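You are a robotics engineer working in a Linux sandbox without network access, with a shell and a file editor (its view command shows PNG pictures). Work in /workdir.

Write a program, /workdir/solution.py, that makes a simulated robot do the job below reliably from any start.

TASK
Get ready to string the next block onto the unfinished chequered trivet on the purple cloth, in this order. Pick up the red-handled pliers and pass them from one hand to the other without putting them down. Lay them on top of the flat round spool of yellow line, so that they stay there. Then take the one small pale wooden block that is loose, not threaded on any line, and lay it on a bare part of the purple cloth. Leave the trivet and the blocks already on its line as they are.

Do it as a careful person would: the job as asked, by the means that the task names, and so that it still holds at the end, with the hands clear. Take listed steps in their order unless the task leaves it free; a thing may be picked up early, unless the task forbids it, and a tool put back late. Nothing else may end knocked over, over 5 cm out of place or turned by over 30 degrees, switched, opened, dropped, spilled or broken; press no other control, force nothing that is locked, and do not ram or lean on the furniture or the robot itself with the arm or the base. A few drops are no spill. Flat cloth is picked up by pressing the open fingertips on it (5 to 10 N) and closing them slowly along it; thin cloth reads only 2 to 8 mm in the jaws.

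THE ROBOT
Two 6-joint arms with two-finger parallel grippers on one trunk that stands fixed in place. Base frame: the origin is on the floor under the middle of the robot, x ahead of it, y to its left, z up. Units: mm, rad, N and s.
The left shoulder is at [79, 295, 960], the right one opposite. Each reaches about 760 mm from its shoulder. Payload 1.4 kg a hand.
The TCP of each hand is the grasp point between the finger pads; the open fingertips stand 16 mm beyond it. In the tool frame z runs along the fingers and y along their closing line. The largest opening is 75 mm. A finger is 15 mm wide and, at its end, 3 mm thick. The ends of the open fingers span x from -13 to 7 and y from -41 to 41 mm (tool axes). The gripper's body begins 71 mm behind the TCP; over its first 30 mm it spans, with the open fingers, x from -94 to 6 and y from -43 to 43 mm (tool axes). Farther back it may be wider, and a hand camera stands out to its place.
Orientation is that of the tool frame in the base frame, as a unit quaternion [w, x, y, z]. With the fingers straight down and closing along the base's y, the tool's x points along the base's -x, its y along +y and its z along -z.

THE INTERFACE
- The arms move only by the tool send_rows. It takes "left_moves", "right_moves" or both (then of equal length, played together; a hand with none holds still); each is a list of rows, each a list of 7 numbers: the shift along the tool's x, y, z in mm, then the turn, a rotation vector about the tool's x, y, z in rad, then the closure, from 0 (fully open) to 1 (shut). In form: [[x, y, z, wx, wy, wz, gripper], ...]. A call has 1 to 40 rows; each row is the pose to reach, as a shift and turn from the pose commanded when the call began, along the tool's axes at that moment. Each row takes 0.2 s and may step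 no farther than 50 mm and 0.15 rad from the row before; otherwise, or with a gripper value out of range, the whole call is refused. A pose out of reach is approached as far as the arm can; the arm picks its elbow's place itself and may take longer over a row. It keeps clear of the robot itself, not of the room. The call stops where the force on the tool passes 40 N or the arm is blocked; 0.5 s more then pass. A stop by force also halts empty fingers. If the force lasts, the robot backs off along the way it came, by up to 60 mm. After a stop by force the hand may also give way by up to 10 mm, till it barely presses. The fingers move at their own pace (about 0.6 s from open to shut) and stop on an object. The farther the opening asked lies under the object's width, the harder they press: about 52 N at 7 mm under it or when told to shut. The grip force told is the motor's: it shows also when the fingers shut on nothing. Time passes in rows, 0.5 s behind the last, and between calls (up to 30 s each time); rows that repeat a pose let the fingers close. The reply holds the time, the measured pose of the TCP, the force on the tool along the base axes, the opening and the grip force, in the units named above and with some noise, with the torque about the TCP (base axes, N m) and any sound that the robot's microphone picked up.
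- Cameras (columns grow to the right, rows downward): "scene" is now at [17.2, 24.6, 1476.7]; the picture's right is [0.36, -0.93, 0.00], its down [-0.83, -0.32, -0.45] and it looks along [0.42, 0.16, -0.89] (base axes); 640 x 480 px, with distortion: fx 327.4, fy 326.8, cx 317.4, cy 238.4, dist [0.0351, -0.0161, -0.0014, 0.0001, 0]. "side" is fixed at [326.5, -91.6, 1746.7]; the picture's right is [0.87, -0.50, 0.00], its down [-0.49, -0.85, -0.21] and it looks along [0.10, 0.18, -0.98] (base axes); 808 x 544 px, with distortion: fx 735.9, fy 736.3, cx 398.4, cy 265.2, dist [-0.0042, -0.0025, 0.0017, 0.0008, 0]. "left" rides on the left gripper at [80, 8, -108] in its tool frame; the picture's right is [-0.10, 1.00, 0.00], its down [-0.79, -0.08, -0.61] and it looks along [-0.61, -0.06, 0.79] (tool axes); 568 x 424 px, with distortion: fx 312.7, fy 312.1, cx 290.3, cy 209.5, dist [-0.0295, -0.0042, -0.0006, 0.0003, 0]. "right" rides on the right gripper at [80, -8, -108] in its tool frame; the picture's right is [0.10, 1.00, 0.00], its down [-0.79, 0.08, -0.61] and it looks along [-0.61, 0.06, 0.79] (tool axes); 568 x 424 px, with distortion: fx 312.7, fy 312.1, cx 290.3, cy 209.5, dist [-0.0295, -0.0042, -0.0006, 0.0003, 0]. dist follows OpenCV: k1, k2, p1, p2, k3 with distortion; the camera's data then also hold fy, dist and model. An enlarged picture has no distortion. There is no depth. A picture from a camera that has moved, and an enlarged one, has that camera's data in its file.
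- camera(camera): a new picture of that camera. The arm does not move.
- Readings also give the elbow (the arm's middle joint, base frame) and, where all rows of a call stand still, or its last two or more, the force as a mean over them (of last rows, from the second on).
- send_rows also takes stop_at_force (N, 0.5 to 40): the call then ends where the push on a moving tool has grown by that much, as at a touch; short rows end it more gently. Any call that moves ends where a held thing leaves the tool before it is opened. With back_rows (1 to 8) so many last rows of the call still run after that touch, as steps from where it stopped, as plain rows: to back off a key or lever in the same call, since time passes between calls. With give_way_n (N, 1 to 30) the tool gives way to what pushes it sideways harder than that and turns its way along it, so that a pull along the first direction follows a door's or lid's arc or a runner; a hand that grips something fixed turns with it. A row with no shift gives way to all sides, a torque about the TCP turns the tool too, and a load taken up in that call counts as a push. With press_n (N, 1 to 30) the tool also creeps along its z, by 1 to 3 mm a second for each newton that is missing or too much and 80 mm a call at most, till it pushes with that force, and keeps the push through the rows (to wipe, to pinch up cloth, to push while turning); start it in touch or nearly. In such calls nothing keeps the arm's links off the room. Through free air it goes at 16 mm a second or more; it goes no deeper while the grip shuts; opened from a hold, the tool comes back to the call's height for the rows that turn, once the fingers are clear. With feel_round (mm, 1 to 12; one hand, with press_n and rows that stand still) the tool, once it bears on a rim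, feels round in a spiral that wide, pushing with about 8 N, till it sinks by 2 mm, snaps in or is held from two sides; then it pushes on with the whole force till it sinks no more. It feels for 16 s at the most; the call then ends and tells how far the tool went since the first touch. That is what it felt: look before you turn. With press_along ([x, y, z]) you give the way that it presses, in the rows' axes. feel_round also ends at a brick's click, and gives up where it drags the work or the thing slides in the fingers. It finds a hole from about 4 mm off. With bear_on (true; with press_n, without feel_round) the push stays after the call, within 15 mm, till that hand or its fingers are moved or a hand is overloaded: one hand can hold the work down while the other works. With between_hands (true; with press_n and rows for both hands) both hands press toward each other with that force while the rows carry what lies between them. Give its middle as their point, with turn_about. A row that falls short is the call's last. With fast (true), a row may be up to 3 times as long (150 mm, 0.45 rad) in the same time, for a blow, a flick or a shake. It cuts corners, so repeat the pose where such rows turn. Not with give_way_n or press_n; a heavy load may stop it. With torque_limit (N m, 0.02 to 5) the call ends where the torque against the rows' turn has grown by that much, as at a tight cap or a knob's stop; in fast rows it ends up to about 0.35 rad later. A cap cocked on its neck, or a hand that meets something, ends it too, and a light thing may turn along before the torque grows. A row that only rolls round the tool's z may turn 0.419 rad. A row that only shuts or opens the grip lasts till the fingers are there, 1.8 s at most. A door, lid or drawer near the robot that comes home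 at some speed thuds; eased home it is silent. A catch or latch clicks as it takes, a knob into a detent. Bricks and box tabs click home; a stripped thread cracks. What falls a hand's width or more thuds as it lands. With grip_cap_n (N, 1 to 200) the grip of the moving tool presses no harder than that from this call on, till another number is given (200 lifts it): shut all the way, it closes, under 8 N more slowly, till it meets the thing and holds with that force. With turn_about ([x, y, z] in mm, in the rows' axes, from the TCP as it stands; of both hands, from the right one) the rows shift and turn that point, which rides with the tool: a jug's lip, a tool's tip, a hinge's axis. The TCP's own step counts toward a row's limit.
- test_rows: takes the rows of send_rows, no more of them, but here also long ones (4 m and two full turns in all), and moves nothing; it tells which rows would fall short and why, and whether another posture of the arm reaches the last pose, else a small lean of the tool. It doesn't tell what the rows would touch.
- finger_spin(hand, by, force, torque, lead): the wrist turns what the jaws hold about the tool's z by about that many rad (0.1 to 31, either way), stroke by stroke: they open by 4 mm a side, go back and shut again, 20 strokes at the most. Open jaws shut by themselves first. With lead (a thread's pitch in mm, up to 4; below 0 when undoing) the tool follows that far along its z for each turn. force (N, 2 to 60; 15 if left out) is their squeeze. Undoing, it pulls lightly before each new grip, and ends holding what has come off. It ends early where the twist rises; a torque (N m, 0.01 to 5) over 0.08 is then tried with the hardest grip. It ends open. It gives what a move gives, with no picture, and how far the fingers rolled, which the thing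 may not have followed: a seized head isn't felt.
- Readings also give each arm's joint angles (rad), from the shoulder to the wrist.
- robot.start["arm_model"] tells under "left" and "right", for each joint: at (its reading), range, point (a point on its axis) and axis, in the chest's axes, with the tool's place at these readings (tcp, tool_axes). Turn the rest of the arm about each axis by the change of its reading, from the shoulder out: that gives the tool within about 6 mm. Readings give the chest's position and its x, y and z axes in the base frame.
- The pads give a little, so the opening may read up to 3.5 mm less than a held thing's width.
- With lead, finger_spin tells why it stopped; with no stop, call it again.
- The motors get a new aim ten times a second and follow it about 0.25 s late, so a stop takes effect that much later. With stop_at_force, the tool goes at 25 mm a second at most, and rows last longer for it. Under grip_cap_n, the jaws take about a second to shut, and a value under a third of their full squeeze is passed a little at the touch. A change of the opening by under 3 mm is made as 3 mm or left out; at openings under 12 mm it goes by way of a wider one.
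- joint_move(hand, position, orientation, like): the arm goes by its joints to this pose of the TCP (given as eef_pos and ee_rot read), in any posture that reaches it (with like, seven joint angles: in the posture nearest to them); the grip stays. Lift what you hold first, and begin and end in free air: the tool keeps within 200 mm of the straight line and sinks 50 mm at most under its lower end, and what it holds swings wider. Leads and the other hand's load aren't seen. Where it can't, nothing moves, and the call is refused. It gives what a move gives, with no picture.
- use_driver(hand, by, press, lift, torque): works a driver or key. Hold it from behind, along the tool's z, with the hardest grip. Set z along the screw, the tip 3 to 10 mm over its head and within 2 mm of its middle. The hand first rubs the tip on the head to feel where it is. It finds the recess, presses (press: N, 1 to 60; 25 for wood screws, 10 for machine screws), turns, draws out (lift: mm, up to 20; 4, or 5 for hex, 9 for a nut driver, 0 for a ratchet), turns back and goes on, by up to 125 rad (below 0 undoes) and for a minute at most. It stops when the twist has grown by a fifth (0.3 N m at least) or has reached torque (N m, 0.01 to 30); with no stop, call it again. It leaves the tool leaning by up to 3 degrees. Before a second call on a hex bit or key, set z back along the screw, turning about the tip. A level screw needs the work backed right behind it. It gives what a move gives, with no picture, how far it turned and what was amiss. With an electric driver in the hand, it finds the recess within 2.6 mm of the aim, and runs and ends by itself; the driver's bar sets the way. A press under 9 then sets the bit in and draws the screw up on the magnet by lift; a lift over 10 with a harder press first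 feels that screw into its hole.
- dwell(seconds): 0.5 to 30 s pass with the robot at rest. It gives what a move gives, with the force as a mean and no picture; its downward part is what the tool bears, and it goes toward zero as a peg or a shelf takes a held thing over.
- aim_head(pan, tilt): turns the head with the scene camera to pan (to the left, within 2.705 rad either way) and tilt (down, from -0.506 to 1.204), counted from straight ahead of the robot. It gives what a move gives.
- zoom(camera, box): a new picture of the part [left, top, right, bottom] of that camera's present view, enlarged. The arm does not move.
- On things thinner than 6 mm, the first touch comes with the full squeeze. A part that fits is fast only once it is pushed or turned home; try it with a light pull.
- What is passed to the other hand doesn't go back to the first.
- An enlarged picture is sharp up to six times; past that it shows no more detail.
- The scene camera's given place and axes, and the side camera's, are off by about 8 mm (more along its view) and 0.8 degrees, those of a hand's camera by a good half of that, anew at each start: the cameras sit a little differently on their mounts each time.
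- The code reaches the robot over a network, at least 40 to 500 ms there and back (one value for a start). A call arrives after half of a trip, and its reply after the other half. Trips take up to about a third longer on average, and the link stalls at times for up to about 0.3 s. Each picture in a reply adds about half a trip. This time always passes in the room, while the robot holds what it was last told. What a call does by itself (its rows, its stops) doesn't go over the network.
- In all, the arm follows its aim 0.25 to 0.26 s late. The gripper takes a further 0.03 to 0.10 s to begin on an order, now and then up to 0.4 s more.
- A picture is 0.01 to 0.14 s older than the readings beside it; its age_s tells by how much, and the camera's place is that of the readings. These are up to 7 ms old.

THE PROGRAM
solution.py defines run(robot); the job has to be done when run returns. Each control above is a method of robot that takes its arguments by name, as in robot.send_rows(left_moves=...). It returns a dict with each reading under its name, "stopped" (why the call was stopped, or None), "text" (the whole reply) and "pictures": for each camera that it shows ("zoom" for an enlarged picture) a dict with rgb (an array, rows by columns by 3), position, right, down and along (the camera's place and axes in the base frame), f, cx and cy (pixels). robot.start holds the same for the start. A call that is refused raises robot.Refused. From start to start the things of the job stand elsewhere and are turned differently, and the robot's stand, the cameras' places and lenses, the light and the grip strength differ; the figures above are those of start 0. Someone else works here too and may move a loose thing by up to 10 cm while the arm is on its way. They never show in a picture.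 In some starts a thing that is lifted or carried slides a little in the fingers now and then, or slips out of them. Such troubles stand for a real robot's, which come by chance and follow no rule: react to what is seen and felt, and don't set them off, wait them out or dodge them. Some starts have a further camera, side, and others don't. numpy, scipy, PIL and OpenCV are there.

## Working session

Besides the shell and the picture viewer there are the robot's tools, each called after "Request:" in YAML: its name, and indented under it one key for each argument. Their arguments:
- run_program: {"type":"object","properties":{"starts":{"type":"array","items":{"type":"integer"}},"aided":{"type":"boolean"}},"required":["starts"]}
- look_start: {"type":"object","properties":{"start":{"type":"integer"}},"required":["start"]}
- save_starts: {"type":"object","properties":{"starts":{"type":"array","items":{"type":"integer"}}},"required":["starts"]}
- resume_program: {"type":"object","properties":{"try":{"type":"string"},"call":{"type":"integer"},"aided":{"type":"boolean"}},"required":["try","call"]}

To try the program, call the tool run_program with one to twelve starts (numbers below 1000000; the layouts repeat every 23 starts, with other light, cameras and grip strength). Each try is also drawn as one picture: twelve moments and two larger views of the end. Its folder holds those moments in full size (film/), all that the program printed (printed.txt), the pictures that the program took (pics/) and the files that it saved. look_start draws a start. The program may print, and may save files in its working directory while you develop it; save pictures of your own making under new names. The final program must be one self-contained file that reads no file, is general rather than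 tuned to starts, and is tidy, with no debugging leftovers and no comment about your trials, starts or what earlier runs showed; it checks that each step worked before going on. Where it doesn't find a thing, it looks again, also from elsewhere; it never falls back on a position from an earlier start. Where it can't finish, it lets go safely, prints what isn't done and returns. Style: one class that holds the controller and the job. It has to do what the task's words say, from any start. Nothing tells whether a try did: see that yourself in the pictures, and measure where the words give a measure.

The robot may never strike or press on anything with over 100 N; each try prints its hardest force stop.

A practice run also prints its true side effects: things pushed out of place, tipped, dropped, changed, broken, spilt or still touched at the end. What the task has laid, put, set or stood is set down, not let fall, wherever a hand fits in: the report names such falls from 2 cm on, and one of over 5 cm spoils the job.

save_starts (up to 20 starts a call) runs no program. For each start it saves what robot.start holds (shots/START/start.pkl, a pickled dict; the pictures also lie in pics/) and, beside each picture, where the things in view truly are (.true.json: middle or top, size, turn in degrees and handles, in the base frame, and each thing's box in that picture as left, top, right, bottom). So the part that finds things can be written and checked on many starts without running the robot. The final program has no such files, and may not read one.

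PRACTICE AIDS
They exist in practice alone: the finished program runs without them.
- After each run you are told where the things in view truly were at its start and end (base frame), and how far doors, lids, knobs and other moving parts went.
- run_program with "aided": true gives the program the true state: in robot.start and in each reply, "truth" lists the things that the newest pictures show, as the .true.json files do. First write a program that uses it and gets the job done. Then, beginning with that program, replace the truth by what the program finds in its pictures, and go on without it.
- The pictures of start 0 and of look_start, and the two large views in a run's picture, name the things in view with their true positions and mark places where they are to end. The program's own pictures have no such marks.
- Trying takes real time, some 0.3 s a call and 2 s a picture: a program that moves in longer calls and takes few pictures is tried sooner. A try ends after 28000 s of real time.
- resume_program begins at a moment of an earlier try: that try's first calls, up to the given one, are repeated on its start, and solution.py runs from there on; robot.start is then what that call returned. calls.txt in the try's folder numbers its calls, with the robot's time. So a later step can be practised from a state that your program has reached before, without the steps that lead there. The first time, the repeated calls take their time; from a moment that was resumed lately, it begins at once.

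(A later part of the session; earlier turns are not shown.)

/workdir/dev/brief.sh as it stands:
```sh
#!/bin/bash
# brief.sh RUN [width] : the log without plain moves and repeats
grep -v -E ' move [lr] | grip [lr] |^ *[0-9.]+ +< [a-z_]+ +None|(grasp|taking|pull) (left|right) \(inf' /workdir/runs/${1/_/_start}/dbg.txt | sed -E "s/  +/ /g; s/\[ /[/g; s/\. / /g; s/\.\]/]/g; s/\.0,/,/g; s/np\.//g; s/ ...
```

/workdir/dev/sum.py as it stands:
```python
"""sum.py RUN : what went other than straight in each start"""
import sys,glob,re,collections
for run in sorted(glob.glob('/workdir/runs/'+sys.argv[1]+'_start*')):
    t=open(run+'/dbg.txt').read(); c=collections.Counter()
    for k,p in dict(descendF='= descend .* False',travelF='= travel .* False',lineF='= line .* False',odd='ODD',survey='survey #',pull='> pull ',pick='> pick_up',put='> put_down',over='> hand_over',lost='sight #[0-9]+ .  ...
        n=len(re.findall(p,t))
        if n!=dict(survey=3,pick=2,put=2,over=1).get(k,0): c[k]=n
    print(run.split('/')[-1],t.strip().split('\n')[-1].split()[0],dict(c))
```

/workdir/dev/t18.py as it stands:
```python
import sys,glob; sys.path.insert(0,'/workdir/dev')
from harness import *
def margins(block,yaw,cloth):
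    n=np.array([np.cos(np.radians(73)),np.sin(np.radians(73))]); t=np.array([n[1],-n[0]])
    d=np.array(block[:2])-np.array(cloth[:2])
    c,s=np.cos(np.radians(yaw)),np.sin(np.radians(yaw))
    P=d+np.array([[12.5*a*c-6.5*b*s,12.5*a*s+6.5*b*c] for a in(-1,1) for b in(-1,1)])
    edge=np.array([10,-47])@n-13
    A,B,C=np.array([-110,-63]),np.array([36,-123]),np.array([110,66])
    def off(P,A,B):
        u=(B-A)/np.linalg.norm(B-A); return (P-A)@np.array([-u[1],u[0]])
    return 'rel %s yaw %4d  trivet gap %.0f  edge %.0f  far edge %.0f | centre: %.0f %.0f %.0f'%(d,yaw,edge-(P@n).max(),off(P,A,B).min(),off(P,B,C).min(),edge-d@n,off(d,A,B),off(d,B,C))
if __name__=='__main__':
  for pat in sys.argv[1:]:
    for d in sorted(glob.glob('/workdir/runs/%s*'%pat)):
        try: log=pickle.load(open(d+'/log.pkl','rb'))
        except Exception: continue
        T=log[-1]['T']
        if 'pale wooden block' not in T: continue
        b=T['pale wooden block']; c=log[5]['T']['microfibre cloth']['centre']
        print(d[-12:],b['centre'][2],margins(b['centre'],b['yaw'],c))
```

Request:
run_program:
  starts: [120,119,123,124,125,126,127,128,129,130]
  aided: true

```text
start 120: the program ran to its end; ended at 378 s after 128 calls; force stops 0; side effects: none; picture: runs/023_start120/film.png
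truly, at the start (base frame, mm): pliers middle [228.0, 334.0, 768.0], turned -47.0 degrees; line spool middle [602.0, 40.0, 771.0], turned 57.0 degrees; pale wooden block middle [709.0, 131.0, 764.0], turned 30.0 degrees; microfibre cloth middle [491.0, 216.0, 761.0], its own corners [[456.0, 336.0, 762.0], [381.0, 153.0, 762.0], [527.0, 93.0, 762.0], [601.0, 282.0, 762.0]], 100% lying open; block pair middle [427.0, 191.0, 767.0], turned to -0.1 degrees (shut 0.0, open 16.0); block pair middle [434.0, 216.0, 767.0], turned to -0.1 degrees (shut 0.0, open 16.0); block pair middle [442.0, 241.0, 767.0], turned to -1.5 degrees (shut 0.0, open 16.0); block pair middle [449.0, 265.0, 767.0], turned to 0.0 degrees (shut 0.0, open 16.0); inner strung block middle [452.0, 186.0, 766.0], turned -17.0 degrees; block pair middle [459.0, 208.0, 766.0], turned to -0.1 degrees (shut 0.0, open 16.0); block pair middle [457.0, 290.0, 767.0], turned to 0.1 degrees (shut 0.0, open 16.0); block pair middle [466.0, 233.0, 766.0], turned to -0.8 degrees (shut 0.0, open 16.0); outer strung block middle [446.0, 160.0, 766.0], turned -3.0 degrees; block pair middle [474.0, 258.0, 766.0], turned to 0.0 degrees (shut 0.0, open 16.0); working line middle [424.0, 116.0, 762.0]; block pair middle [481.0, 283.0, 766.0], turned to 0.1 degrees (shut 0.0, open 16.0)
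truly, at the end (base frame, mm): pliers middle [596.0, 47.0, 790.0], turned 13.0 degrees; line spool middle [608.0, 44.0, 771.0], turned 59.0 degrees; pale wooden block middle [510.0, 120.0, 768.0], turned 20.0 degrees; microfibre cloth middle [491.0, 216.0, 761.0], its own corners [[456.0, 336.0, 762.0], [381.0, 153.0, 762.0], [527.0, 93.0, 762.0], [601.0, 282.0, 762.0]], 100% lying open; rubber stamp middle [682.0, -307.0, 797.0], turned -135.0 degrees; block pair middle [457.0, 290.0, 767.0], turned to 0.1 degrees (shut 0.0, open 16.0); block pair middle [449.0, 265.0, 767.0], turned to 0.1 degrees (shut 0.0, open 16.0)
truly, parts that move: block pair turns from 0 (shut) to 16 (open) degrees: -0.1 at the start, -0.1 to -0 on the way, -0 at the end; block pair turns from 0 (shut) to 16 (open) degrees: -0.1 at the start, -0.1 to -0.1 on the way, -0.1 at the end; block pair turns from 0 (shut) to 16 (open) degrees: -1.5 at the start, -1.5 to -1.5 on the way, -1.5 at the end; block pair turns from 0 (shut) to 16 (open) degrees: 0 at the start, 0 to 0.1 on the way, 0.1 at the end; block pair turns from 0 (shut) to 16 (open) degrees: -0.1 at the start, -0.1 to -0 on the way, -0 at the end; block pair turns from 0 (shut) to 16 (open) degrees: 0.1 at the start, 0.1 to 0.1 on the way, 0.1 at the end; block pair turns from 0 (shut) to 16 (open) degrees: -0.8 at the start, -0.8 to -0.8 on the way, -0.8 at the end; block pair turns from 0 (shut) to 16 (open) degrees: 0 at the start, 0 to 0 on the way, 0 at the end

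start 119: the program ran to its end; ended at 288 s after 101 calls; force stops 0; side effects: none; picture: runs/023_start119/film.png
truly, at the start (base frame, mm): pliers middle [292.0, 303.0, 768.0], turned -150.0 degrees; line spool middle [507.0, -61.0, 771.0], turned -3.0 degrees; pale wooden block middle [683.0, 146.0, 764.0], turned 11.0 degrees; microfibre cloth middle [491.0, 216.0, 761.0], its own corners [[456.0, 336.0, 762.0], [381.0, 153.0, 762.0], [527.0, 93.0, 762.0], [601.0, 282.0, 762.0]], 100% lying open; spool line middle [449.0, -44.0, 764.0]; threading needle middle [447.0, 34.0, 761.0], turned -35.0 degrees; block pair middle [427.0, 191.0, 767.0], turned to -0.1 degrees (shut 0.0, open 16.0); working line middle [424.0, 116.0, 762.0]; block pair middle [434.0, 216.0, 767.0], turned to -0.1 degrees (shut 0.0, open 16.0); outer strung block middle [446.0, 160.0, 766.0], turned -3.0 degrees; inner strung block middle [452.0, 186.0, 766.0], turned -17.0 degrees; block pair middle [442.0, 241.0, 767.0], turned to -1.5 degrees (shut 0.0, open 16.0); block pair middle [459.0, 208.0, 766.0], turned to -0.1 degrees (shut 0.0, open 16.0); block pair middle [476.0, 176.0, 766.0], turned to -0.1 degrees (shut 0.0, open 16.0); block pair middle [449.0, 265.0, 767.0], turned to 0.0 degrees (shut 0.0, open 16.0); block pair middle [466.0, 233.0, 766.0], turned to -0.8 degrees (shut 0.0, open 16.0)
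truly, at the end (base frame, mm): pliers middle [504.0, -48.0, 790.0], turned -10.0 degrees; line spool middle [508.0, -61.0, 771.0], turned -3.0 degrees; pale wooden block middle [509.0, 124.0, 767.0], turned -1.0 degrees; microfibre cloth middle [491.0, 216.0, 761.0], its own corners [[456.0, 336.0, 762.0], [381.0, 153.0, 762.0], [527.0, 94.0, 762.0], [601.0, 282.0, 762.0]], 100% lying open; spool line middle [450.0, -43.0, 764.0]; rubber stamp middle [682.0, -307.0, 797.0], turned -135.0 degrees; block pair middle [457.0, 290.0, 767.0], turned to 0.1 degrees (shut 0.0, open 16.0); block pair middle [449.0, 265.0, 767.0], turned to 0.1 degrees (shut 0.0, open 16.0)
truly, parts that move: block pair turns from 0 (shut) to 16 (open) degrees: -0.1 at the start, -0.1 to -0 on the way, -0 at the end; block pair turns from 0 (shut) to 16 (open) degrees: -0.1 at the start, -0.1 to -0 on the way, -0 at the end; block pair turns from 0 (shut) to 16 (open) degrees: -1.5 at the start, -1.5 to -1.5 on the way, -1.5 at the end; block pair turns from 0 (shut) to 16 (open) degrees: -0.1 at the start, -0.1 to -0 on the way, -0 at the end; block pair turns from 0 (shut) to 16 (open) degrees: -0.1 at the start, -0.1 to -0 on the way, -0 at the end; block pair turns from 0 (shut) to 16 (open) degrees: 0 at the start, 0 to 0.1 on the way, 0.1 at the end; block pair turns from 0 (shut) to 16 (open) degrees: -0.8 at the start, -0.8 to -0.8 on the way, -0.8 at the end; block pair turns from 0 (shut) to 16 (open) degrees: -0.1 at the start, -0.1 to -0 on the way, -0 at the end

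start 123: the program ran to its end; ended at 376 s after 134 calls; force stops 0; side effects: none; picture: runs/023_start123/film.png
truly, at the start (base frame, mm): pliers middle [322.0, 297.0, 768.0], turned -93.0 degrees; line spool middle [618.0, -54.0, 771.0], turned 124.0 degrees; pale wooden block middle [711.0, -13.0, 764.0], turned -103.0 degrees; microfibre cloth middle [562.0, 216.0, 761.0], its own corners [[527.0, 336.0, 762.0], [452.0, 153.0, 762.0], [598.0, 93.0, 762.0], [672.0, 282.0, 762.0]], 100% lying open; block pair middle [497.0, 191.0, 767.0], turned to -0.1 degrees (shut 0.0, open 16.0); block pair middle [505.0, 216.0, 767.0], turned to -0.1 degrees (shut 0.0, open 16.0); block pair middle [512.0, 241.0, 767.0], turned to -1.5 degrees (shut 0.0, open 16.0); block pair middle [520.0, 265.0, 767.0], turned to 0.0 degrees (shut 0.0, open 16.0); inner strung block middle [523.0, 186.0, 766.0], turned -17.0 degrees; block pair middle [530.0, 208.0, 766.0], turned to -0.1 degrees (shut 0.0, open 16.0); outer strung block middle [516.0, 160.0, 766.0], turned -3.0 degrees; block pair middle [537.0, 233.0, 766.0], turned to -0.8 degrees (shut 0.0, open 16.0); block pair middle [527.0, 290.0, 767.0], turned to 0.1 degrees (shut 0.0, open 16.0); working line middle [495.0, 116.0, 762.0]; block pair middle [544.0, 258.0, 766.0], turned to 0.0 degrees (shut 0.0, open 16.0); block pair middle [547.0, 176.0, 766.0], turned to -0.1 degrees (shut 0.0, open 16.0)
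truly, at the end (base frame, mm): pliers middle [611.0, -46.0, 790.0], turned 19.0 degrees; line spool middle [622.0, -52.0, 771.0], turned 122.0 degrees; pale wooden block middle [577.0, 125.0, 767.0], turned -103.0 degrees; microfibre cloth middle [563.0, 216.0, 761.0], its own corners [[527.0, 336.0, 762.0], [456.0, 151.0, 762.0], [599.0, 94.0, 762.0], [672.0, 282.0, 762.0]], 100% lying open
truly, parts that move: block pair turns from 0 (shut) to 16 (open) degrees: -0.1 at the start, -0.1 to -0 on the way, -0 at the end; block pair turns from 0 (shut) to 16 (open) degrees: -0.1 at the start, -0.1 to -0 on the way, -0 at the end; block pair turns from 0 (shut) to 16 (open) degrees: -1.5 at the start, -1.5 to -1.5 on the way, -1.5 at the end; block pair turns from 0 (shut) to 16 (open) degrees: 0 at the start, 0 to 0.1 on the way, 0.1 at the end; block pair turns from 0 (shut) to 16 (open) degrees: -0.1 at the start, -0.1 to -0 on the way, -0 at the end; block pair turns from 0 (shut) to 16 (open) degrees: -0.8 at the start, -0.8 to -0.8 on the way, -0.8 at the end; block pair turns from 0 (shut) to 16 (open) degrees: 0.1 at the start, 0.1 to 0.1 on the way, 0.1 at the end; block pair turns from 0 (shut) to 16 (open) degrees: 0 at the start, 0 to 0 on the way, 0 at the end

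start 124: the program ran to its end; ended at 298 s after 99 calls; force stops 0; side effects: none; picture: runs/023_start124/film.png
truly, at the start (base frame, mm): pliers middle [261.0, 399.0, 768.0], turned -40.0 degrees; line spool middle [462.0, -32.0, 771.0], turned 138.0 degrees; pale wooden block middle [648.0, 144.0, 764.0], turned 165.0 degrees; microfibre cloth middle [456.0, 251.0, 761.0], its own corners [[421.0, 372.0, 762.0], [345.0, 188.0, 762.0], [491.0, 129.0, 762.0], [566.0, 317.0, 762.0]], 100% lying open; block pair middle [391.0, 227.0, 767.0], turned to -0.1 degrees (shut 0.0, open 16.0); block pair middle [399.0, 251.0, 767.0], turned to -0.1 degrees (shut 0.0, open 16.0); inner strung block middle [417.0, 221.0, 766.0], turned -17.0 degrees; outer strung block middle [410.0, 196.0, 766.0], turned -3.0 degrees; block pair middle [423.0, 244.0, 766.0], turned to -0.1 degrees (shut 0.0, open 16.0); block pair middle [406.0, 276.0, 767.0], turned to -1.5 degrees (shut 0.0, open 16.0); block pair middle [441.0, 212.0, 766.0], turned to -0.1 degrees (shut 0.0, open 16.0); block pair middle [431.0, 268.0, 766.0], turned to -0.8 degrees (shut 0.0, open 16.0); working line middle [389.0, 152.0, 762.0]; block pair middle [448.0, 236.0, 766.0], turned to -0.1 degrees (shut 0.0, open 16.0); block pair middle [414.0, 301.0, 767.0], turned to 0.0 degrees (shut 0.0, open 16.0); unfinished trivet middle [456.0, 261.0, 766.0], turned -107.0 degrees
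truly, at the end (base frame, mm): pliers middle [456.0, -21.0, 790.0], turned 9.0 degrees; line spool middle [466.0, -30.0, 771.0], turned 138.0 degrees; pale wooden block middle [472.0, 159.0, 767.0], turned 169.0 degrees; microfibre cloth middle [457.0, 251.0, 761.0], its own corners [[421.0, 371.0, 762.0], [349.0, 187.0, 762.0], [494.0, 129.0, 762.0], [566.0, 317.0, 762.0]], 100% lying open; spool line middle [500.0, -80.0, 764.0]; rubber stamp middle [647.0, -272.0, 797.0], turned -135.0 degrees; block pair middle [421.0, 325.0, 767.0], turned to 0.0 degrees (shut 0.0, open 16.0); block pair middle [414.0, 301.0, 767.0], turned to 0.1 degrees (shut 0.0, open 16.0); block pair middle [406.0, 276.0, 767.0], turned to -1.5 degrees (shut 0.0, open 16.0); block pair middle [446.0, 318.0, 766.0], turned to 0.0 degrees (shut 0.0, open 16.0); block pair middle [438.0, 293.0, 766.0], turned to 0.0 degrees (shut 0.0, open 16.0); block pair middle [399.0, 251.0, 767.0], turned to -0.0 degrees (shut 0.0, open 16.0)
truly, parts that move: block pair turns from 0 (shut) to 16 (open) degrees: -0.1 at the start, -0.1 to -0 on the way, -0 at the end; block pair turns from 0 (shut) to 16 (open) degrees: -0.1 at the start, -0.1 to -0.1 on the way, -0.1 at the end; block pair turns from 0 (shut) to 16 (open) degrees: -0.1 at the start, -0.1 to -0 on the way, -0 at the end; block pair turns from 0 (shut) to 16 (open) degrees: -1.5 at the start, -1.5 to -1.5 on the way, -1.5 at the end; block pair turns from 0 (shut) to 16 (open) degrees: -0.1 at the start, -0.1 to -0.1 on the way, -0.1 at the end; block pair turns from 0 (shut) to 16 (open) degrees: -0.8 at the start, -0.8 to -0.8 on the way, -0.8 at the end; block pair turns from 0 (shut) to 16 (open) degrees: -0.1 at the start, -0.1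 to -0 on the way, -0 at the end; block pair turns from 0 (shut) to 16 (open) degrees: 0 at the start, 0 to 0.1 on the way, 0.1 at the end

start 125: the program ran to its end; ended at 324 s after 112 calls; force stops 0; side effects: none; picture: runs/023_start125/film.png
truly, at the start (base frame, mm): pliers middle [271.0, 441.0, 768.0], turned -113.0 degrees; line spool middle [451.0, -52.0, 771.0], turned 62.0 degrees; pale wooden block middle [600.0, 71.0, 764.0], turned 149.0 degrees; microfibre cloth middle [456.0, 251.0, 761.0], its own corners [[421.0, 371.0, 762.0], [345.0, 188.0, 762.0], [492.0, 129.0, 762.0], [566.0, 317.0, 762.0]], 100% lying open; block pair middle [414.0, 301.0, 767.0], turned to 0.0 degrees (shut 0.0, open 16.0); block pair middle [421.0, 325.0, 767.0], turned to 0.1 degrees (shut 0.0, open 16.0); block pair middle [406.0, 276.0, 767.0], turned to -1.5 degrees (shut 0.0, open 16.0); block pair middle [438.0, 293.0, 766.0], turned to 0.0 degrees (shut 0.0, open 16.0); block pair middle [446.0, 318.0, 766.0], turned to 0.1 degrees (shut 0.0, open 16.0); block pair middle [431.0, 268.0, 766.0], turned to -0.8 degrees (shut 0.0, open 16.0); block pair middle [399.0, 251.0, 767.0], turned to -0.1 degrees (shut 0.0, open 16.0); block pair middle [463.0, 286.0, 766.0], turned to 0.0 degrees (shut 0.0, open 16.0); block pair middle [471.0, 310.0, 766.0], turned to 0.1 degrees (shut 0.0, open 16.0); block pair middle [424.0, 244.0, 766.0], turned to -0.1 degrees (shut 0.0, open 16.0); unfinished trivet middle [456.0, 261.0, 766.0], turned -107.0 degrees; block pair middle [391.0, 226.0, 767.0], turned to -0.1 degrees (shut 0.0, open 16.0)
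truly, at the end (base frame, mm): pliers middle [443.0, -42.0, 790.0], turned 0.0 degrees; line spool middle [451.0, -52.0, 771.0], turned 62.0 degrees; pale wooden block middle [470.0, 161.0, 767.0], turned 149.0 degrees; microfibre cloth middle [457.0, 251.0, 761.0], its own corners [[421.0, 371.0, 762.0], [349.0, 187.0, 762.0], [494.0, 129.0, 762.0], [566.0, 317.0, 762.0]], 100% lying open; spool line middle [411.0, -97.0, 763.0]; block pair middle [421.0, 325.0, 767.0], turned to 0.1 degrees (shut 0.0, open 16.0); block pair middle [414.0, 301.0, 767.0], turned to 0.1 degrees (shut 0.0, open 16.0); block pair middle [406.0, 276.0, 767.0], turned to -1.5 degrees (shut 0.0, open 16.0); block pair middle [446.0, 318.0, 766.0], turned to 0.1 degrees (shut 0.0, open 16.0); rubber stamp middle [647.0, -272.0, 797.0], turned -135.0 degrees; block pair middle [399.0, 251.0, 767.0], turned to -0.0 degrees (shut 0.0, open 16.0); block pair middle [438.0, 293.0, 766.0], turned to 0.0 degrees (shut 0.0, open 16.0); block pair middle [431.0, 268.0, 766.0], turned to -0.8 degrees (shut 0.0, open 16.0); block pair middle [391.0, 226.0, 767.0], turned to -0.0 degrees (shut 0.0, open 16.0); block pair middle [471.0, 310.0, 766.0], turned to 0.1 degrees (shut 0.0, open 16.0); block pair middle [424.0, 244.0, 766.0], turned to -0.0 degrees (shut 0.0, open 16.0)
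truly, parts that move: block pair turns from 0 (shut) to 16 (open) degrees: 0 at the start, 0 to 0.1 on the way, 0.1 at the end; block pair turns from 0 (shut) to 16 (open) degrees: 0.1 at the start, 0.1 to 0.1 on the way, 0.1 at the end; block pair turns from 0 (shut) to 16 (open) degrees: -1.5 at the start, -1.5 to -1.5 on the way, -1.5 at the end; block pair turns from 0 (shut) to 16 (open) degrees: 0 at the start, 0 to 0 on the way, 0 at the end; block pair turns from 0 (shut) to 16 (open) degrees: 0.1 at the start, 0.1 to 0.1 on the way, 0.1 at the end; block pair turns from 0 (shut) to 16 (open) degrees: -0.8 at the start, -0.8 to -0.8 on the way, -0.8 at the end; block pair turns from 0 (shut) to 16 (open) degrees: -0.1 at the start, -0.1 to -0.1 on the way, -0.1 at the end; block pair turns from 0 (shut) to 16 (open) degrees: 0 at the start, 0 to 0.1 on the way, 0.1 at the end

start 126: the program ran to its end; ended at 302 s after 104 calls; force stops 0; side effects: none; picture: runs/023_start126/film.png
truly, at the start (base frame, mm): pliers middle [249.0, 446.0, 768.0], turned -75.0 degrees; line spool middle [498.0, -86.0, 771.0], turned 109.0 degrees; pale wooden block middle [561.0, 46.0, 764.0], turned 63.0 degrees; microfibre cloth middle [491.0, 216.0, 761.0], its own corners [[456.0, 336.0, 762.0], [381.0, 153.0, 762.0], [527.0, 93.0, 762.0], [601.0, 282.0, 762.0]], 100% lying open; block pair middle [427.0, 191.0, 767.0], turned to -0.1 degrees (shut 0.0, open 16.0); block pair middle [434.0, 216.0, 767.0], turned to -0.1 degrees (shut 0.0, open 16.0); block pair middle [442.0, 241.0, 767.0], turned to -1.5 degrees (shut 0.0, open 16.0); block pair middle [449.0, 265.0, 767.0], turned to 0.0 degrees (shut 0.0, open 16.0); inner strung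 block middle [452.0, 186.0, 766.0], turned -17.0 degrees; block pair middle [459.0, 208.0, 766.0], turned to -0.1 degrees (shut 0.0, open 16.0); outer strung block middle [446.0, 160.0, 766.0], turned -3.0 degrees; block pair middle [466.0, 233.0, 766.0], turned to -0.8 degrees (shut 0.0, open 16.0); block pair middle [457.0, 290.0, 767.0], turned to 0.1 degrees (shut 0.0, open 16.0); block pair middle [474.0, 258.0, 766.0], turned to 0.0 degrees (shut 0.0, open 16.0); working line middle [424.0, 116.0, 762.0]; block pair middle [476.0, 176.0, 766.0], turned to -0.1 degrees (shut 0.0, open 16.0)
truly, at the end (base frame, mm): pliers middle [490.0, -75.0, 790.0], turned 0.0 degrees; line spool middle [499.0, -86.0, 771.0], turned 110.0 degrees; pale wooden block middle [505.0, 125.0, 767.0], turned 59.0 degrees; microfibre cloth middle [491.0, 216.0, 761.0], its own corners [[456.0, 336.0, 762.0], [381.0, 153.0, 762.0], [527.0, 93.0, 762.0], [601.0, 282.0, 762.0]], 100% lying open; spool line middle [505.0, -147.0, 764.0]; rubber stamp middle [682.0, -307.0, 797.0], turned -135.0 degrees
truly, parts that move: block pair turns from 0 (shut) to 16 (open) degrees: -0.1 at the start, -0.1 to -0 on the way, -0 at the end; block pair turns from 0 (shut) to 16 (open) degrees: -0.1 at the start, -0.1 to -0.1 on the way, -0.1 at the end; block pair turns from 0 (shut) to 16 (open) degrees: -1.5 at the start, -1.5 to -1.5 on the way, -1.5 at the end; block pair turns from 0 (shut) to 16 (open) degrees: 0 at the start, 0 to 0 on the way, 0 at the end; block pair turns from 0 (shut) to 16 (open) degrees: -0.1 at the start, -0.1 to -0 on the way, -0 at the end; block pair turns from 0 (shut) to 16 (open) degrees: -0.8 at the start, -0.8 to -0.8 on the way, -0.8 at the end; block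 pair turns from 0 (shut) to 16 (open) degrees: 0.1 at the start, 0.1 to 0.1 on the way, 0.1 at the end; block pair turns from 0 (shut) to 16 (open) degrees: 0 at the start, 0 to 0 on the way, 0 at the end

start 127: the program ran to its end; ended at 386 s after 122 calls; force stops 0; side effects: none; picture: runs/023_start127/film.png
truly, at the start (base frame, mm): pliers middle [271.0, 432.0, 768.0], turned -25.0 degrees; line spool middle [566.0, -11.0, 771.0], turned -78.0 degrees; pale wooden block middle [676.0, 28.0, 764.0], turned 15.0 degrees; microfibre cloth middle [491.0, 216.0, 761.0], its own corners [[456.0, 336.0, 762.0], [381.0, 153.0, 762.0], [527.0, 93.0, 762.0], [601.0, 282.0, 762.0]], 100% lying open; threading needle middle [447.0, 34.0, 761.0], turned -35.0 degrees; working line middle [424.0, 116.0, 762.0]; block pair middle [427.0, 191.0, 767.0], turned to -0.1 degrees (shut 0.0, open 16.0); block pair middle [434.0, 216.0, 767.0], turned to -0.1 degrees (shut 0.0, open 16.0); outer strung block middle [446.0, 160.0, 766.0], turned -3.0 degrees; inner strung block middle [452.0, 186.0, 766.0], turned -17.0 degrees; block pair middle [442.0, 241.0, 767.0], turned to -1.5 degrees (shut 0.0, open 16.0); block pair middle [459.0, 208.0, 766.0], turned to -0.1 degrees (shut 0.0, open 16.0); block pair middle [449.0, 265.0, 767.0], turned to 0.0 degrees (shut 0.0, open 16.0); block pair middle [466.0, 233.0, 766.0], turned to -0.8 degrees (shut 0.0, open 16.0); block pair middle [476.0, 176.0, 766.0], turned to -0.1 degrees (shut 0.0, open 16.0); block pair middle [484.0, 201.0, 766.0], turned to -0.1 degrees (shut 0.0, open 16.0)
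truly, at the end (base frame, mm): pliers middle [560.0, 1.0, 790.0], turned 10.0 degrees; line spool middle [567.0, -11.0, 771.0], turned -78.0 degrees; pale wooden block middle [505.0, 124.0, 767.0], turned 48.0 degrees; microfibre cloth middle [491.0, 216.0, 761.0], its own corners [[457.0, 336.0, 762.0], [381.0, 153.0, 762.0], [526.0, 93.0, 762.0], [601.0, 281.0, 762.0]], 100% lying open; rubber stamp middle [682.0, -307.0, 797.0], turned -135.0 degrees
truly, parts that move: block pair turns from 0 (shut) to 16 (open) degrees: -0.1 at the start, -0.1 to -0.1 on the way, -0.1 at the end; block pair turns from 0 (shut) to 16 (open) degrees: -0.1 at the start, -0.1 to -0 on the way, -0 at the end; block pair turns from 0 (shut) to 16 (open) degrees: -1.5 at the start, -1.5 to -1.5 on the way, -1.5 at the end; block pair turns from 0 (shut) to 16 (open) degrees: -0.1 at the start, -0.1 to -0.1 on the way, -0.1 at the end; block pair turns from 0 (shut) to 16 (open) degrees: 0 at the start, 0 to 0.1 on the way, 0.1 at the end; block pair turns from 0 (shut) to 16 (open) degrees: -0.8 at the start, -0.8 to -0.8 on the way, -0.8 at the end; block pair turns from 0 (shut) to 16 (open) degrees: -0.1 at the start, -0.1 to -0.1 on the way, -0.1 at the end; block pair turns from 0 (shut) to 16 (open) degrees: -0.1 at the start, -0.1 to -0.1 on the way, -0.1 at the end

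start 128: the program ran to its end; ended at 286 s after 110 calls; force stops 0; side effects: none; picture: runs/023_start128/film.png
truly, at the start (base frame, mm): pliers middle [262.0, 303.0, 768.0], turned -165.0 degrees; line spool middle [506.0, -79.0, 771.0], turned -57.0 degrees; pale wooden block middle [662.0, 0.0, 764.0], turned -81.0 degrees; microfibre cloth middle [491.0, 216.0, 761.0], its own corners [[456.0, 336.0, 762.0], [381.0, 153.0, 762.0], [527.0, 93.0, 762.0], [601.0, 282.0, 762.0]], 100% lying open; threading needle middle [447.0, 34.0, 761.0], turned -35.0 degrees; spool line middle [486.0, -22.0, 764.0]; block pair middle [427.0, 191.0, 767.0], turned to -0.1 degrees (shut 0.0, open 16.0); working line middle [424.0, 116.0, 762.0]; block pair middle [434.0, 216.0, 767.0], turned to -0.1 degrees (shut 0.0, open 16.0); outer strung block middle [446.0, 160.0, 766.0], turned -3.0 degrees; inner strung block middle [452.0, 186.0, 766.0], turned -17.0 degrees; block pair middle [442.0, 241.0, 767.0], turned to -1.5 degrees (shut 0.0, open 16.0); block pair middle [459.0, 208.0, 766.0], turned to -0.1 degrees (shut 0.0, open 16.0); block pair middle [476.0, 176.0, 766.0], turned to -0.1 degrees (shut 0.0, open 16.0); block pair middle [449.0, 265.0, 767.0], turned to 0.0 degrees (shut 0.0, open 16.0); block pair middle [466.0, 233.0, 766.0], turned to -0.8 degrees (shut 0.0, open 16.0)
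truly, at the end (base frame, mm): pliers middle [504.0, -67.0, 790.0], turned -31.0 degrees; line spool middle [506.0, -79.0, 771.0], turned -57.0 degrees; pale wooden block middle [507.0, 125.0, 767.0], turned -97.0 degrees; microfibre cloth middle [491.0, 216.0, 761.0], its own corners [[456.0, 336.0, 762.0], [381.0, 153.0, 762.0], [527.0, 93.0, 762.0], [601.0, 281.0, 762.0]], 100% lying open; rubber stamp middle [682.0, -307.0, 797.0], turned -135.0 degrees; block pair middle [456.0, 290.0, 767.0], turned to 0.1 degrees (shut 0.0, open 16.0); spool line middle [486.0, -22.0, 764.0]
truly, parts that move: block pair turns from 0 (shut) to 16 (open) degrees: -0.1 at the start, -0.1 to -0.1 on the way, -0.1 at the end; block pair turns from 0 (shut) to 16 (open) degrees: -0.1 at the start, -0.1 to -0.1 on the way, -0.1 at the end; block pair turns from 0 (shut) to 16 (open) degrees: -1.5 at the start, -1.5 to -1.5 on the way, -1.5 at the end; block pair turns from 0 (shut) to 16 (open) degrees: -0.1 at the start, -0.1 to -0 on the way, -0 at the end; block pair turns from 0 (shut) to 16 (open) degrees: -0.1 at the start, -0.1 to -0 on the way, -0.1 at the end; block pair turns from 0 (shut) to 16 (open) degrees: 0 at the start, 0 to 0 on the way, 0 at the end; block pair turns from 0 (shut) to 16 (open) degrees: -0.8 at the start, -0.8 to -0.8 on the way, -0.8 at the end; block pair turns from 0 (shut) to 16 (open) degrees: -0.1 at the start, -0.1 to -0.1 on the way, -0.1 at the end

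start 129: the program ran to its end; ended at 273 s after 106 calls; force stops 0; side effects: none; picture: runs/023_start129/film.png
truly, at the start (base frame, mm): pliers middle [168.0, 451.0, 768.0], turned -97.0 degrees; line spool middle [407.0, -93.0, 771.0], turned -126.0 degrees; pale wooden block middle [551.0, 161.0, 764.0], turned -34.0 degrees; microfibre cloth middle [421.0, 216.0, 761.0], its own corners [[386.0, 336.0, 762.0], [310.0, 153.0, 762.0], [456.0, 93.0, 762.0], [530.0, 282.0, 762.0]], 100% lying open; threading needle middle [377.0, 34.0, 761.0], turned -35.0 degrees; working line middle [353.0, 116.0, 762.0]; spool line middle [453.0, -53.0, 764.0]; outer strung block middle [375.0, 160.0, 766.0], turned -3.0 degrees; block pair middle [356.0, 191.0, 767.0], turned to -0.1 degrees (shut 0.0, open 16.0); inner strung block middle [381.0, 186.0, 766.0], turned -17.0 degrees; block pair middle [405.0, 176.0, 766.0], turned to -0.1 degrees (shut 0.0, open 16.0); block pair middle [430.0, 169.0, 766.0], turned to -0.1 degrees (shut 0.0, open 16.0); block pair middle [386.0, 290.0, 767.0], turned to 0.1 degrees (shut 0.0, open 16.0); block pair middle [363.0, 216.0, 767.0], turned to -0.1 degrees (shut 0.0, open 16.0); block pair middle [455.0, 161.0, 767.0], turned to -0.1 degrees (shut 0.0, open 16.0); block pair middle [388.0, 208.0, 766.0], turned to -0.1 degrees (shut 0.0, open 16.0)
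truly, at the end (base frame, mm): pliers middle [402.0, -80.0, 790.0], turned -29.0 degrees; line spool middle [407.0, -93.0, 771.0], turned -126.0 degrees; pale wooden block middle [437.0, 125.0, 766.0], turned -22.0 degrees; microfibre cloth middle [420.0, 215.0, 761.0], its own corners [[386.0, 336.0, 762.0], [310.0, 153.0, 762.0], [455.0, 93.0, 762.0], [530.0, 281.0, 762.0]], 100% lying open; rubber stamp middle [612.0, -308.0, 797.0], turned -135.0 degrees; block pair middle [386.0, 290.0, 767.0], turned to 0.1 degrees (shut 0.0, open 16.0); spool line middle [453.0, -53.0, 764.0]; block pair middle [378.0, 265.0, 767.0], turned to 0.1 degrees (shut 0.0, open 16.0); block pair middle [411.0, 282.0, 766.0], turned to 0.0 degrees (shut 0.0, open 16.0); block pair middle [371.0, 241.0, 767.0], turned to -1.5 degrees (shut 0.0, open 16.0); block pair middle [403.0, 258.0, 766.0], turned to 0.0 degrees (shut 0.0, open 16.0); block pair middle [363.0, 216.0, 767.0], turned to -0.0 degrees (shut 0.0, open 16.0); dark wooden block middle [587.0, -118.0, 768.0], turned -16.0 degrees; block pair middle [396.0, 233.0, 766.0], turned to -0.8 degrees (shut 0.0, open 16.0); block pair middle [435.0, 275.0, 766.0], turned to 0.1 degrees (shut 0.0, open 16.0); dark wooden block middle [614.0, -140.0, 768.0], turned -55.0 degrees
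truly, parts that move: block pair turns from 0 (shut) to 16 (open) degrees: -0.1 at the start, -0.1 to -0.1 on the way, -0.1 at the end; block pair turns from 0 (shut) to 16 (open) degrees: -0.1 at the start, -0.1 to -0.1 on the way, -0.1 at the end; block pair turns from 0 (shut) to 16 (open) degrees: -0.1 at the start, -0.1 to -0.1 on the way, -0.1 at the end; block pair turns from 0 (shut) to 16 (open) degrees: 0.1 at the start, 0.1 to 0.1 on the way, 0.1 at the end; block pair turns from 0 (shut) to 16 (open) degrees: -0.1 at the start, -0.1 to -0 on the way, -0 at the end; block pair turns from 0 (shut) to 16 (open) degrees: -0.1 at the start, -0.1 to -0.1 on the way, -0.1 at the end; block pair turns from 0 (shut) to 16 (open) degrees: -0.1 at the start, -0.1 to -0 on the way, -0 at the end; block pair turns from 0 (shut) to 16 (open) degrees: 0 at the start, 0 to 0.1 on the way, 0.1 at the end

start 130: the program ran to its end; ended at 318 s after 122 calls; force stops 0; side effects: none; picture: runs/023_start130/film.png
truly, at the start (base frame, mm): pliers middle [593.0, 298.0, 768.0], turned -18.0 degrees; line spool middle [498.0, -179.0, 771.0], turned 96.0 degrees; pale wooden block middle [618.0, -202.0, 764.0], turned 94.0 degrees; microfibre cloth middle [550.0, 55.0, 761.0], its own corners [[610.0, 165.0, 762.0], [427.0, 89.0, 762.0], [489.0, -57.0, 762.0], [674.0, 24.0, 762.0]], 100% lying open; dark wooden block middle [432.0, -299.0, 768.0], turned -61.0 degrees; dark wooden block middle [443.0, -328.0, 776.0], turned 4.0 degrees; dark wooden block middle [435.0, -334.0, 768.0], turned -100.0 degrees; dark wooden block middle [460.0, -311.0, 776.0], turned -21.0 degrees; dark wooden block middle [453.0, -309.0, 768.0], turned -93.0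 degrees; dark wooden block middle [439.0, -363.0, 776.0], turned -30.0 degrees; dark wooden block middle [456.0, -345.0, 776.0], turned -14.0 degrees; dark wooden block middle [432.0, -362.0, 768.0], turned -99.0 degrees; dark wooden block middle [450.0, -338.0, 768.0], turned -96.0 degrees; green dish middle [450.0, -335.0, 772.0], turned 180.0 degrees; dark wooden block middle [468.0, -308.0, 768.0], turned -96.0 degrees; rubber stamp middle [315.0, -450.0, 797.0], turned 180.0 degrees
truly, at the end (base frame, mm): pliers middle [489.0, -171.0, 790.0], turned -1.0 degrees; line spool middle [498.0, -179.0, 771.0], turned 96.0 degrees; pale wooden block middle [493.0, -14.0, 767.0], turned 94.0 degrees; microfibre cloth middle [550.0, 55.0, 761.0], its own corners [[610.0, 165.0, 762.0], [428.0, 89.0, 762.0], [488.0, -56.0, 762.0], [674.0, 24.0, 762.0]], 100% lying open; rubber stamp middle [315.0, -450.0, 797.0], turned 180.0 degrees; dark wooden block middle [439.0, -363.0, 776.0], turned -30.0 degrees; dark wooden block middle [432.0, -362.0, 768.0], turned -99.0 degrees; dark wooden block middle [443.0, -328.0, 776.0], turned 4.0 degrees; dark wooden block middle [435.0, -334.0, 768.0], turned -100.0 degrees; dark wooden block middle [432.0, -299.0, 768.0], turned -61.0 degrees; dark wooden block middle [456.0, -345.0, 776.0], turned -14.0 degrees; dark wooden block middle [446.0, -367.0, 768.0], turned -98.0 degrees; dark wooden block middle [450.0, -338.0, 768.0], turned -96.0 degrees; green dish middle [450.0, -335.0, 772.0], turned 180.0 degrees; dark wooden block middle [460.0, -311.0, 776.0], turned -21.0 degrees; dark wooden block middle [453.0, -309.0, 768.0], turned -93.0 degrees
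truly, parts that move: block pair turns from 0 (shut) to 16 (open) degrees: 0.1 at the start, 0.1 to 0.1 on the way, 0.1 at the end; block pair turns from 0 (shut) to 16 (open) degrees: 0 at the start, 0 to 0 on the way, 0 at the end; block pair turns from 0 (shut) to 16 (open) degrees: 0.1 at the start, 0.1 to 0.1 on the way, 0.1 at the end; block pair turns from 0 (shut) to 16 (open) degrees: 0 at the start, 0 to 0 on the way, 0 at the end; block pair turns from 0 (shut) to 16 (open) degrees: -1.5 at the start, -1.5 to -1.5 on the way, -1.5 at the end; block pair turns from 0 (shut) to 16 (open) degrees: 0.1 at the start, 0.1 to 0.1 on the way, 0.1 at the end; block pair turns from 0 (shut) to 16 (open) degrees: -0.8 at the start, -0.8 to -0.8 on the way, -0.8 at the end; block pair turns from 0 (shut) to 16 (open) degrees: 0 at the start, 0 to 0 on the way, 0 at the end
```

```bash
cd /workdir; python dev/sum.py 023; python dev/t18.py 023 2>&1 | tail -12; dev/brief.sh 023_120 150 | grep -v -E "taking|block_grasp" | sed -n 12,48p
```

```text
023_start119 286.4 {}
023_start120 374.9 {'pull': 2}
023_start123 375.2 {'descendF': 1, 'pull': 2}
023_start124 295.4 {}
023_start125 323.7 {'descendF': 1, 'survey': 4, 'pick': 3, 'lost': 1}
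023_start126 302.1 {'descendF': 1}
023_start127 384.1 {'descendF': 1, 'pull': 1}
023_start128 285.4 {'pull': 1}
023_start129 272.6 {'descendF': 1}
023_start130 317.1 {'descendF': 1, 'lineF': 1, 'odd': 1, 'survey': 4, 'pick': 3}
023_start119 767.0 rel [ 18. -92.] yaw   -1  trivet gap 18  edge 11  far edge 14 | centre: 28 22 28
023_start120 768.0 rel [ 19. -96.] yaw   20  trivet gap 19  edge 5  far edge 12 | centre: 31 19 26
023_start123 767.0 rel [ 15. -91.] yaw -103  trivet gap 15  edge 8  far edge 23 | centre: 28 22 31
023_start124 767.0 rel [ 16. -92.] yaw  169  trivet gap 21  edge 12  far edge 16 | centre: 28 21 30
023_start125 767.0 rel [ 14. -90.] yaw  149  trivet gap 18  edge 14  far edge 19 | centre: 27 22 33
023_start126 767.0 rel [ 14. -91.] yaw   59  trivet gap 14  edge 8  far edge 24 | centre: 28 21 32
023_start127 767.0 rel [ 14. -92.] yaw   48  trivet gap 15  edge 6  far edge 21 | centre: 29 20 32
023_start128 767.0 rel [ 16. -91.] yaw  -97  trivet gap 14  edge 8  far edge 21 | centre: 27 22 30
023_start129 766.0 rel [ 16. -91.] yaw  -22  trivet gap 20  edge 15  far edge 18 | centre: 27 22 30
023_start130 767.0 rel [-57. -69.] yaw   94  trivet gap 14  edge 1  far edge 95 | centre: 28 15 106
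 61 = pliers_grasp right (13.6, [250 302 779.6] z(112,45), 55.0)
 61 > pick_up left pliers pliers_grasp 200
 61 = pliers_grasp left (1.4, [247 308 776.9] z(134,8), 55.0)
 87 sight #12 l pliers [213 345 768 ]@-47 0.92/0.46 off [-18 5 1] [-0 -2 0.3] true [228, 334, 768.0]@-47
 87 = pliers_grasp left (0.7, [247 308 776.9] z(133,8), 55.0)
 91 sight #13 l pliers [213 345 768 ]@-47 0.93/0.52 off [-18 5 1] [-0 -2 0.3] true [228, 334, 768.0]@-47
 95 sight #14 l pliers [213 344 768 ]@-47 0.96/0.50 off [-18 5 1] [0 -2 0.4] true [228, 334, 768.0]@-47
 100 sight #15 l pliers [213 344 768 ]@-47 0.91/0.50 off [-18 5 1] [0 -1 0.2] true [228, 334, 768.0]@-47
 106 held #16 l [50 -0 14.9] x [-0.99 -0.01 -0.12] z [0.12 0 -0.99] 0.98/0.38
 106 < pick_up True
 106 > hand_over left right
 108 = meeting left [519 15 905.8] z(-79,97)
 130 held #17 l [49 -1 14.8] x [-0.99 -0.01 -0.12] z [0.12 0 -0.99] ..
 144 > close_in right [-45 0 4.9] z(0,28) [472 -6 908.6] z(-72,97)
 172 < close_in [-37 -0 24.5] z(180,28) ..
 177 held #22 r [-38 0 23.5] x [-0.89 0.01 0.46] z [-0.46 -0 -0.89] ..
 177 > lay_pliers
 177 > put_down right spool
 194 = laying right (4.9, [533 31 802.1] z(7,37), 63.1)
 204 held #23 r [-36 -0 22.9] x [-0.88 0 0.47] z [-0.47 0.01 -0.88] ..
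 204 sight #23 r spool [583 47 782 ]@70 .. off [-19 5 -4] [0 0 -1.9] true [602, 40, 771.0]@57
 204 = laying right (2.4, [534 35 802.5] z(24,34), 63.1)
 212 held #24 r [-36 0 23.1] x [-0.88 0.01 0.47] z [-0.47 0.02 -0.88] ..
 212 sight #24 r spool [585 47 782 ]@70 .. off [-19 5 -4] [0 0 -1.8] true [602, 40, 771.0]@57
 221 held #25 r [-37 0 22.3] x [-0.89 0 0.46] z [-0.46 0.02 -0.89] ..
 221 sight #25 r spool [585 47 782 ]@70 .. off [-19 5 -4] [0 1 -1.7] true [602, 40, 771.0]@57
 229 held #26 r [-35 -0 21 ] x [-0.89 -0.01 0.46] z [-0.46 0.02 -0.89] ..
 229 sight #26 r spool [585 47 782 ]@70 .. off [-19 5 -3] [0 1 -1.6] true [605, 42, 771.0]@58
 244 < put_down [576 43 802.3] z(-119,172)
 256 survey #28 {pliers: [578 47 790 ]@13, spool: [590 51 782 ]@80, block: [655 143 764 ]@-152, cloth: [488 132 762 ]@0} yaw 45 {pliers: True_, block:
 256 > lay_block
 256 > pull block  block_pull
 256 = block_pull left (1.9, [671 138 773.8] z(-15,36), 0, [-48 12 -0 ])
 277 sight #33 l block [655 143 764 ]@-154 1.00/1.00 off [-23 10 1] [0 -1 0.9] true [675, 135, 764.0]@26
 277 = block_pull left (1.4, [671 138 773.8] z(-15,36), 0, [-48 12 -0 ])
 281 sight #34 l block [655 144 764 ]@-154 1.00/1.00 off [-23 10 1] [0 -0 1 ] true [675, 135, 764.0]@26
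 284 sight #35 l block [655 145 764 ]@-154 1.00/0.82 off [-23 10 0] [0 -0 0.9] true [675, 135, 764.0]@26
```

```bash
cd /workdir && dev/brief.sh 023_130 170 | grep -v -E "taking|block_grasp" | sed -n 1,42p; echo; grep -n -B6 -A3 "descend" runs/023_start12[3679]/dbg.txt | grep -v -E " move | grip " | sed -E 's/runs.023_start//; s/  +/ /g; s/ x\[[^]]*\]//g; s/( [0-9.-]+\/[0-9.]+){4,}/ ../g' | cut -c1-170; sed -n 20,32p runs/022_start120/calls.txt | cut -c1-100
```

```text
 13 survey #2 {pliers: [594 304 768 ]@-18, spool: [497 -179 782 ]@-80, block: [619 -203 764 ]@-86, cloth: [497 -18 762 ]@0} yaw 0 {pliers: False, block: False} ..
 13 > pass_pliers
 13 = pliers_grasp left (1.3, [636 291 777.4] z(-18,30), 55.0)
 13 > pick_up left pliers pliers_grasp 200
 13 = pliers_grasp left (1.3, [636 291 777.4] z(-18,30), 55.0)
 37 sight #7 l pliers [594 304 768 ]@-18 0.93/0.42 off [-4 3 4] [0 -2 -0.8] true [593, 298, 768.0]@-18
 37 = pliers_grasp left (0.7, [636 291 777.4] z(-18,30), 55.0)
 41 sight #8 l pliers [673 347 768 ]@26 .. off [-4 3 4] [0 -2 -0.9] true [679, 341, 768.0]@27
 41 = descend left False
 47 sight #9 l pliers [673 350 768]@26 0.91/0.99 off [-4 3 3] [0 -2 -1.2] true [679, 341, 768.0]@27
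 47 = pliers_grasp left (4, [627 327 777.4] z(26,30), 75.0)
 55 sight #10 l pliers [674 348 768 ]@26 0.94/1.00 off [-4 3 3] [-0 -1 -1.1] true [679, 341, 768.0]@27
 58 sight #11 l pliers [674 349 768 ]@26 0.93/1.00 off [-4 3 4] [-0 -1 -1.1] true [679, 341, 768.0]@27
 62 sight #12 l pliers [673 351 768 ]@27 0.93/1.00 off [-4 3 3] [-0 -1 -1.2] true [679, 341, 768.0]@27
 66 sight #13 l pliers [672 350 768 ]@26 0.91/0.99 off [-4 3 3] [-0 -1 -1.2] true [679, 341, 768.0]@27
 72 ODD False stopped in row 9 (left hand): the held thing left the tool; the commanded pose is now the measured one [stopped in row 9 (left hand): the held thing left th
 72 = line left False
 72 < pick_up False
 72 > pass_pliers
 83 survey #14 {pliers: [666 343 768 ]@27, spool: [497 -179 782 ]@-0, block: [619 -203 764 ]@-86, cloth: [497 -18 762 ]@0} yaw 0 {pliers: False, block: False} ..
 83 = pliers_grasp left (3.1, [705 363 776.3] z(27,45), 55.0)
 83 > pick_up left pliers pliers_grasp 200
 83 = pliers_grasp left (3.1, [705 363 776.3] z(27,45), 55.0)
 106 sight #19 l pliers [666 343 768 ]@27 0.98/0.45 off [-4 2 3] [0 -1 -0.5] true [671, 339, 768.0]@27
 106 = pliers_grasp left (2.6, [704 363 776.3] z(27,45), 55.0)
 109 sight #20 l pliers [666 346 768 ]@27 0.95/0.57 off [-4 2 3] [0 -1 -0.6] true [671, 339, 768.0]@27
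 113 sight #21 l pliers [664 346 768 ]@27 0.90/0.69 off [-4 2 3] [0 -1 -0.8] true [671, 339, 768.0]@27
 117 sight #22 l pliers [664 345 768 ]@29 .. off [-4 2 3] [0 -1 -0.7] true [671, 339, 768.0]@27
 125 held #23 l [28 -0 -13.1] x [-0 -0.01 0.72] z [-0.72 0.01 -0 ] ..
 125 < pick_up True
 125 > hand_over left right
 130 = meeting left [452 145 872.9] z(-53,82)
 146 held #24 l [29 -1 -4.6] x [-0.66 -0.04 0.75] z [-0.75 -0.02 -0.66] ..
 162 > close_in right [-23 0 3.5] z(0,0) [427 132 885.2] z(-100,96)
 186 < close_in [-20 0 3.2] z(-32,0) 0.95/0.83
 192 held #29 r [-20 0 3.3] x [-1 0.01 -0.01] z [0.01 -0.03 -1 ] 0.98/0.68
 192 > lay_pliers
 192 > put_down right spool
 206 = laying right (9.8, [468 -179 798.8] z(-113,2), 61.5)
 219 held #30 r [-20 0 2.8] x [-1 0.01 0 ] z [-0 -0.06 -1 ] 0.99/0.67
 219 sight #30 r spool [497 -179 782 ]@-0 0.99/0.67 0.69/0.33 off [1 -1 -2] [1 0 -1.4] true [498, -179, 771.0]@96
 219 = laying right (9.3, [468 -179 799.6] z(-90,3), 61.5)

123/dbg.txt-58- 113.2 sight #17 l pliers [327.8 293.4 768. ]@-94 0.91/0.40 off [-7. -0. 1.] [-3.3 0.2 3.5] true [322.0, 297.0, 768.0]@-93
123/dbg.txt-59- 113.2 = pliers_grasp left (0.0, [324.7 245.7 776.8] z(-94,8), 55.0)
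123/dbg.txt-61- 116.5 sight #18 l pliers [255.5 293.3 768. ]@-92 .. off [-7. -0. 2.] [-3.3 0.1 3.8] true [240.0, 295.0, 768.0]@-78
123/dbg.txt:62: 116.5 = descend left False
123/dbg.txt-64- 127.1 sight #19 l pliers [255.7 293.7 768. ]@-91 .. off [-7. -0. 2.] [-3.3 -0. 3.8] true [240.0, 295.0, 768.0]@-78
123/dbg.txt-65- 127.1 = pliers_grasp left (0.0, [254.7 245.9 776.8] z(-91,8), 55.0)
--
126/dbg.txt-17- 44.7 sight #7 l pliers [267. 425.9 768. ]@-75 .. off [ 10. -23. 2.] [0.8 1.9 0.4] true [249.0, 446.0, 768.0]@-75
126/dbg.txt-18- 44.7 = pliers_grasp left (0.0, [279. 379.6 776.8] z(-75,8), 55.0)
126/dbg.txt-20- 50.6 sight #8 l pliers [285.3 385.1 768. ]@-45 .. off [ 10. -23. 1.] [0.9 2.6 0.1] true [270.0, 399.0, 768.0]@-46
126/dbg.txt:21: 50.6 = descend left False
126/dbg.txt-23- 59.1 sight #9 l pliers [285.4 384.8 768. ]@-46 .. off [ 10. -23. -0.] [0.6 2.4 0.1] true [270.0, 399.0, 768.0]@-46
126/dbg.txt-24- 59.1 = pliers_grasp left (0.2, [318.5 350.3 776.8] z(-46,8), 55.0)
--
127/dbg.txt-38- 92.7 sight #12 l pliers [285.3 446.2 768. ]@-25 0.95/0.53 off [10. 3. -1.] [ 1.2 2.5 -2.4] true [271.0, 432.0, 768.0]@-25
127/dbg.txt-39- 92.7 = pliers_grasp left (0.0, [328.8 426.2 776.8] z(-25,8), 55.0)
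127/dbg.txt-41- 97.0 sight #13 l pliers [237.7 412.5 768. ]@-48 .. off [10. 3. -1.] [ 1.4 2.4 -2.1] true [215.0, 391.0, 768.0]@-34
127/dbg.txt:42: 97.0 = descend left False
127/dbg.txt-44- 108.1 sight #14 l pliers [237.4 413.6 768. ]@-48 .. off [10. 3. -2.] [ 1.4 2.6 -2.3] true [215.0, 391.0, 768.0]@-34
127/dbg.txt-45- 108.1 = pliers_grasp left (1.5, [271.8 375.4 777.5] z(132,15), 55.0)
--
129/dbg.txt-12- 15.2 = pliers_grasp left (7.2, [185.9 502.1 777.5] z(-98,15), 75.0)
129/dbg.txt-14- 31.6 sight #7 l pliers [179.2 456.3 768. ]@-99 0.92/0.83 off [13. -5. -0.] [-1.6 0.5 -1.7] true [168.0, 451.0, 768.0]@-97
129/dbg.txt-15- 31.6 = pliers_grasp left (6.6, [186.2 502.1 777.5] z(-99,15), 75.0)
129/dbg.txt-17- 35.0 sight #8 l pliers [258.7 474.6 768. ]@-138 .. off [13. -5. 0.] [-2.2 0.6 -1.8] true [249.0, 474.0, 768.0]@-137
129/dbg.txt:18: 35.0 = descend left False
129/dbg.txt-20- 41.4 sight #9 l pliers [258.6 474.8 768. ]@-137 .. off [13. -5. -1.] [-1.7 0.7 -1.7] true [249.0, 474.0, 768.0]@-137
129/dbg.txt-21- 41.4 = pliers_grasp left (6.4, [291.9 505.3 776.9] z(-137,8), 75.0)
20 51.3 s camera
21 56.5 s send_rows
22 60.1 s send_rows
23 60.4 s camera
24 70.9 s send_rows
25 78.0 s send_rows
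26 84.2 s send_rows
27 84.5 s camera
28 87.9 s send_rows
29 88.3 s camera
30 98.8 s send_rows
31 99.2 s camera
32 104.1 s send_rows
```

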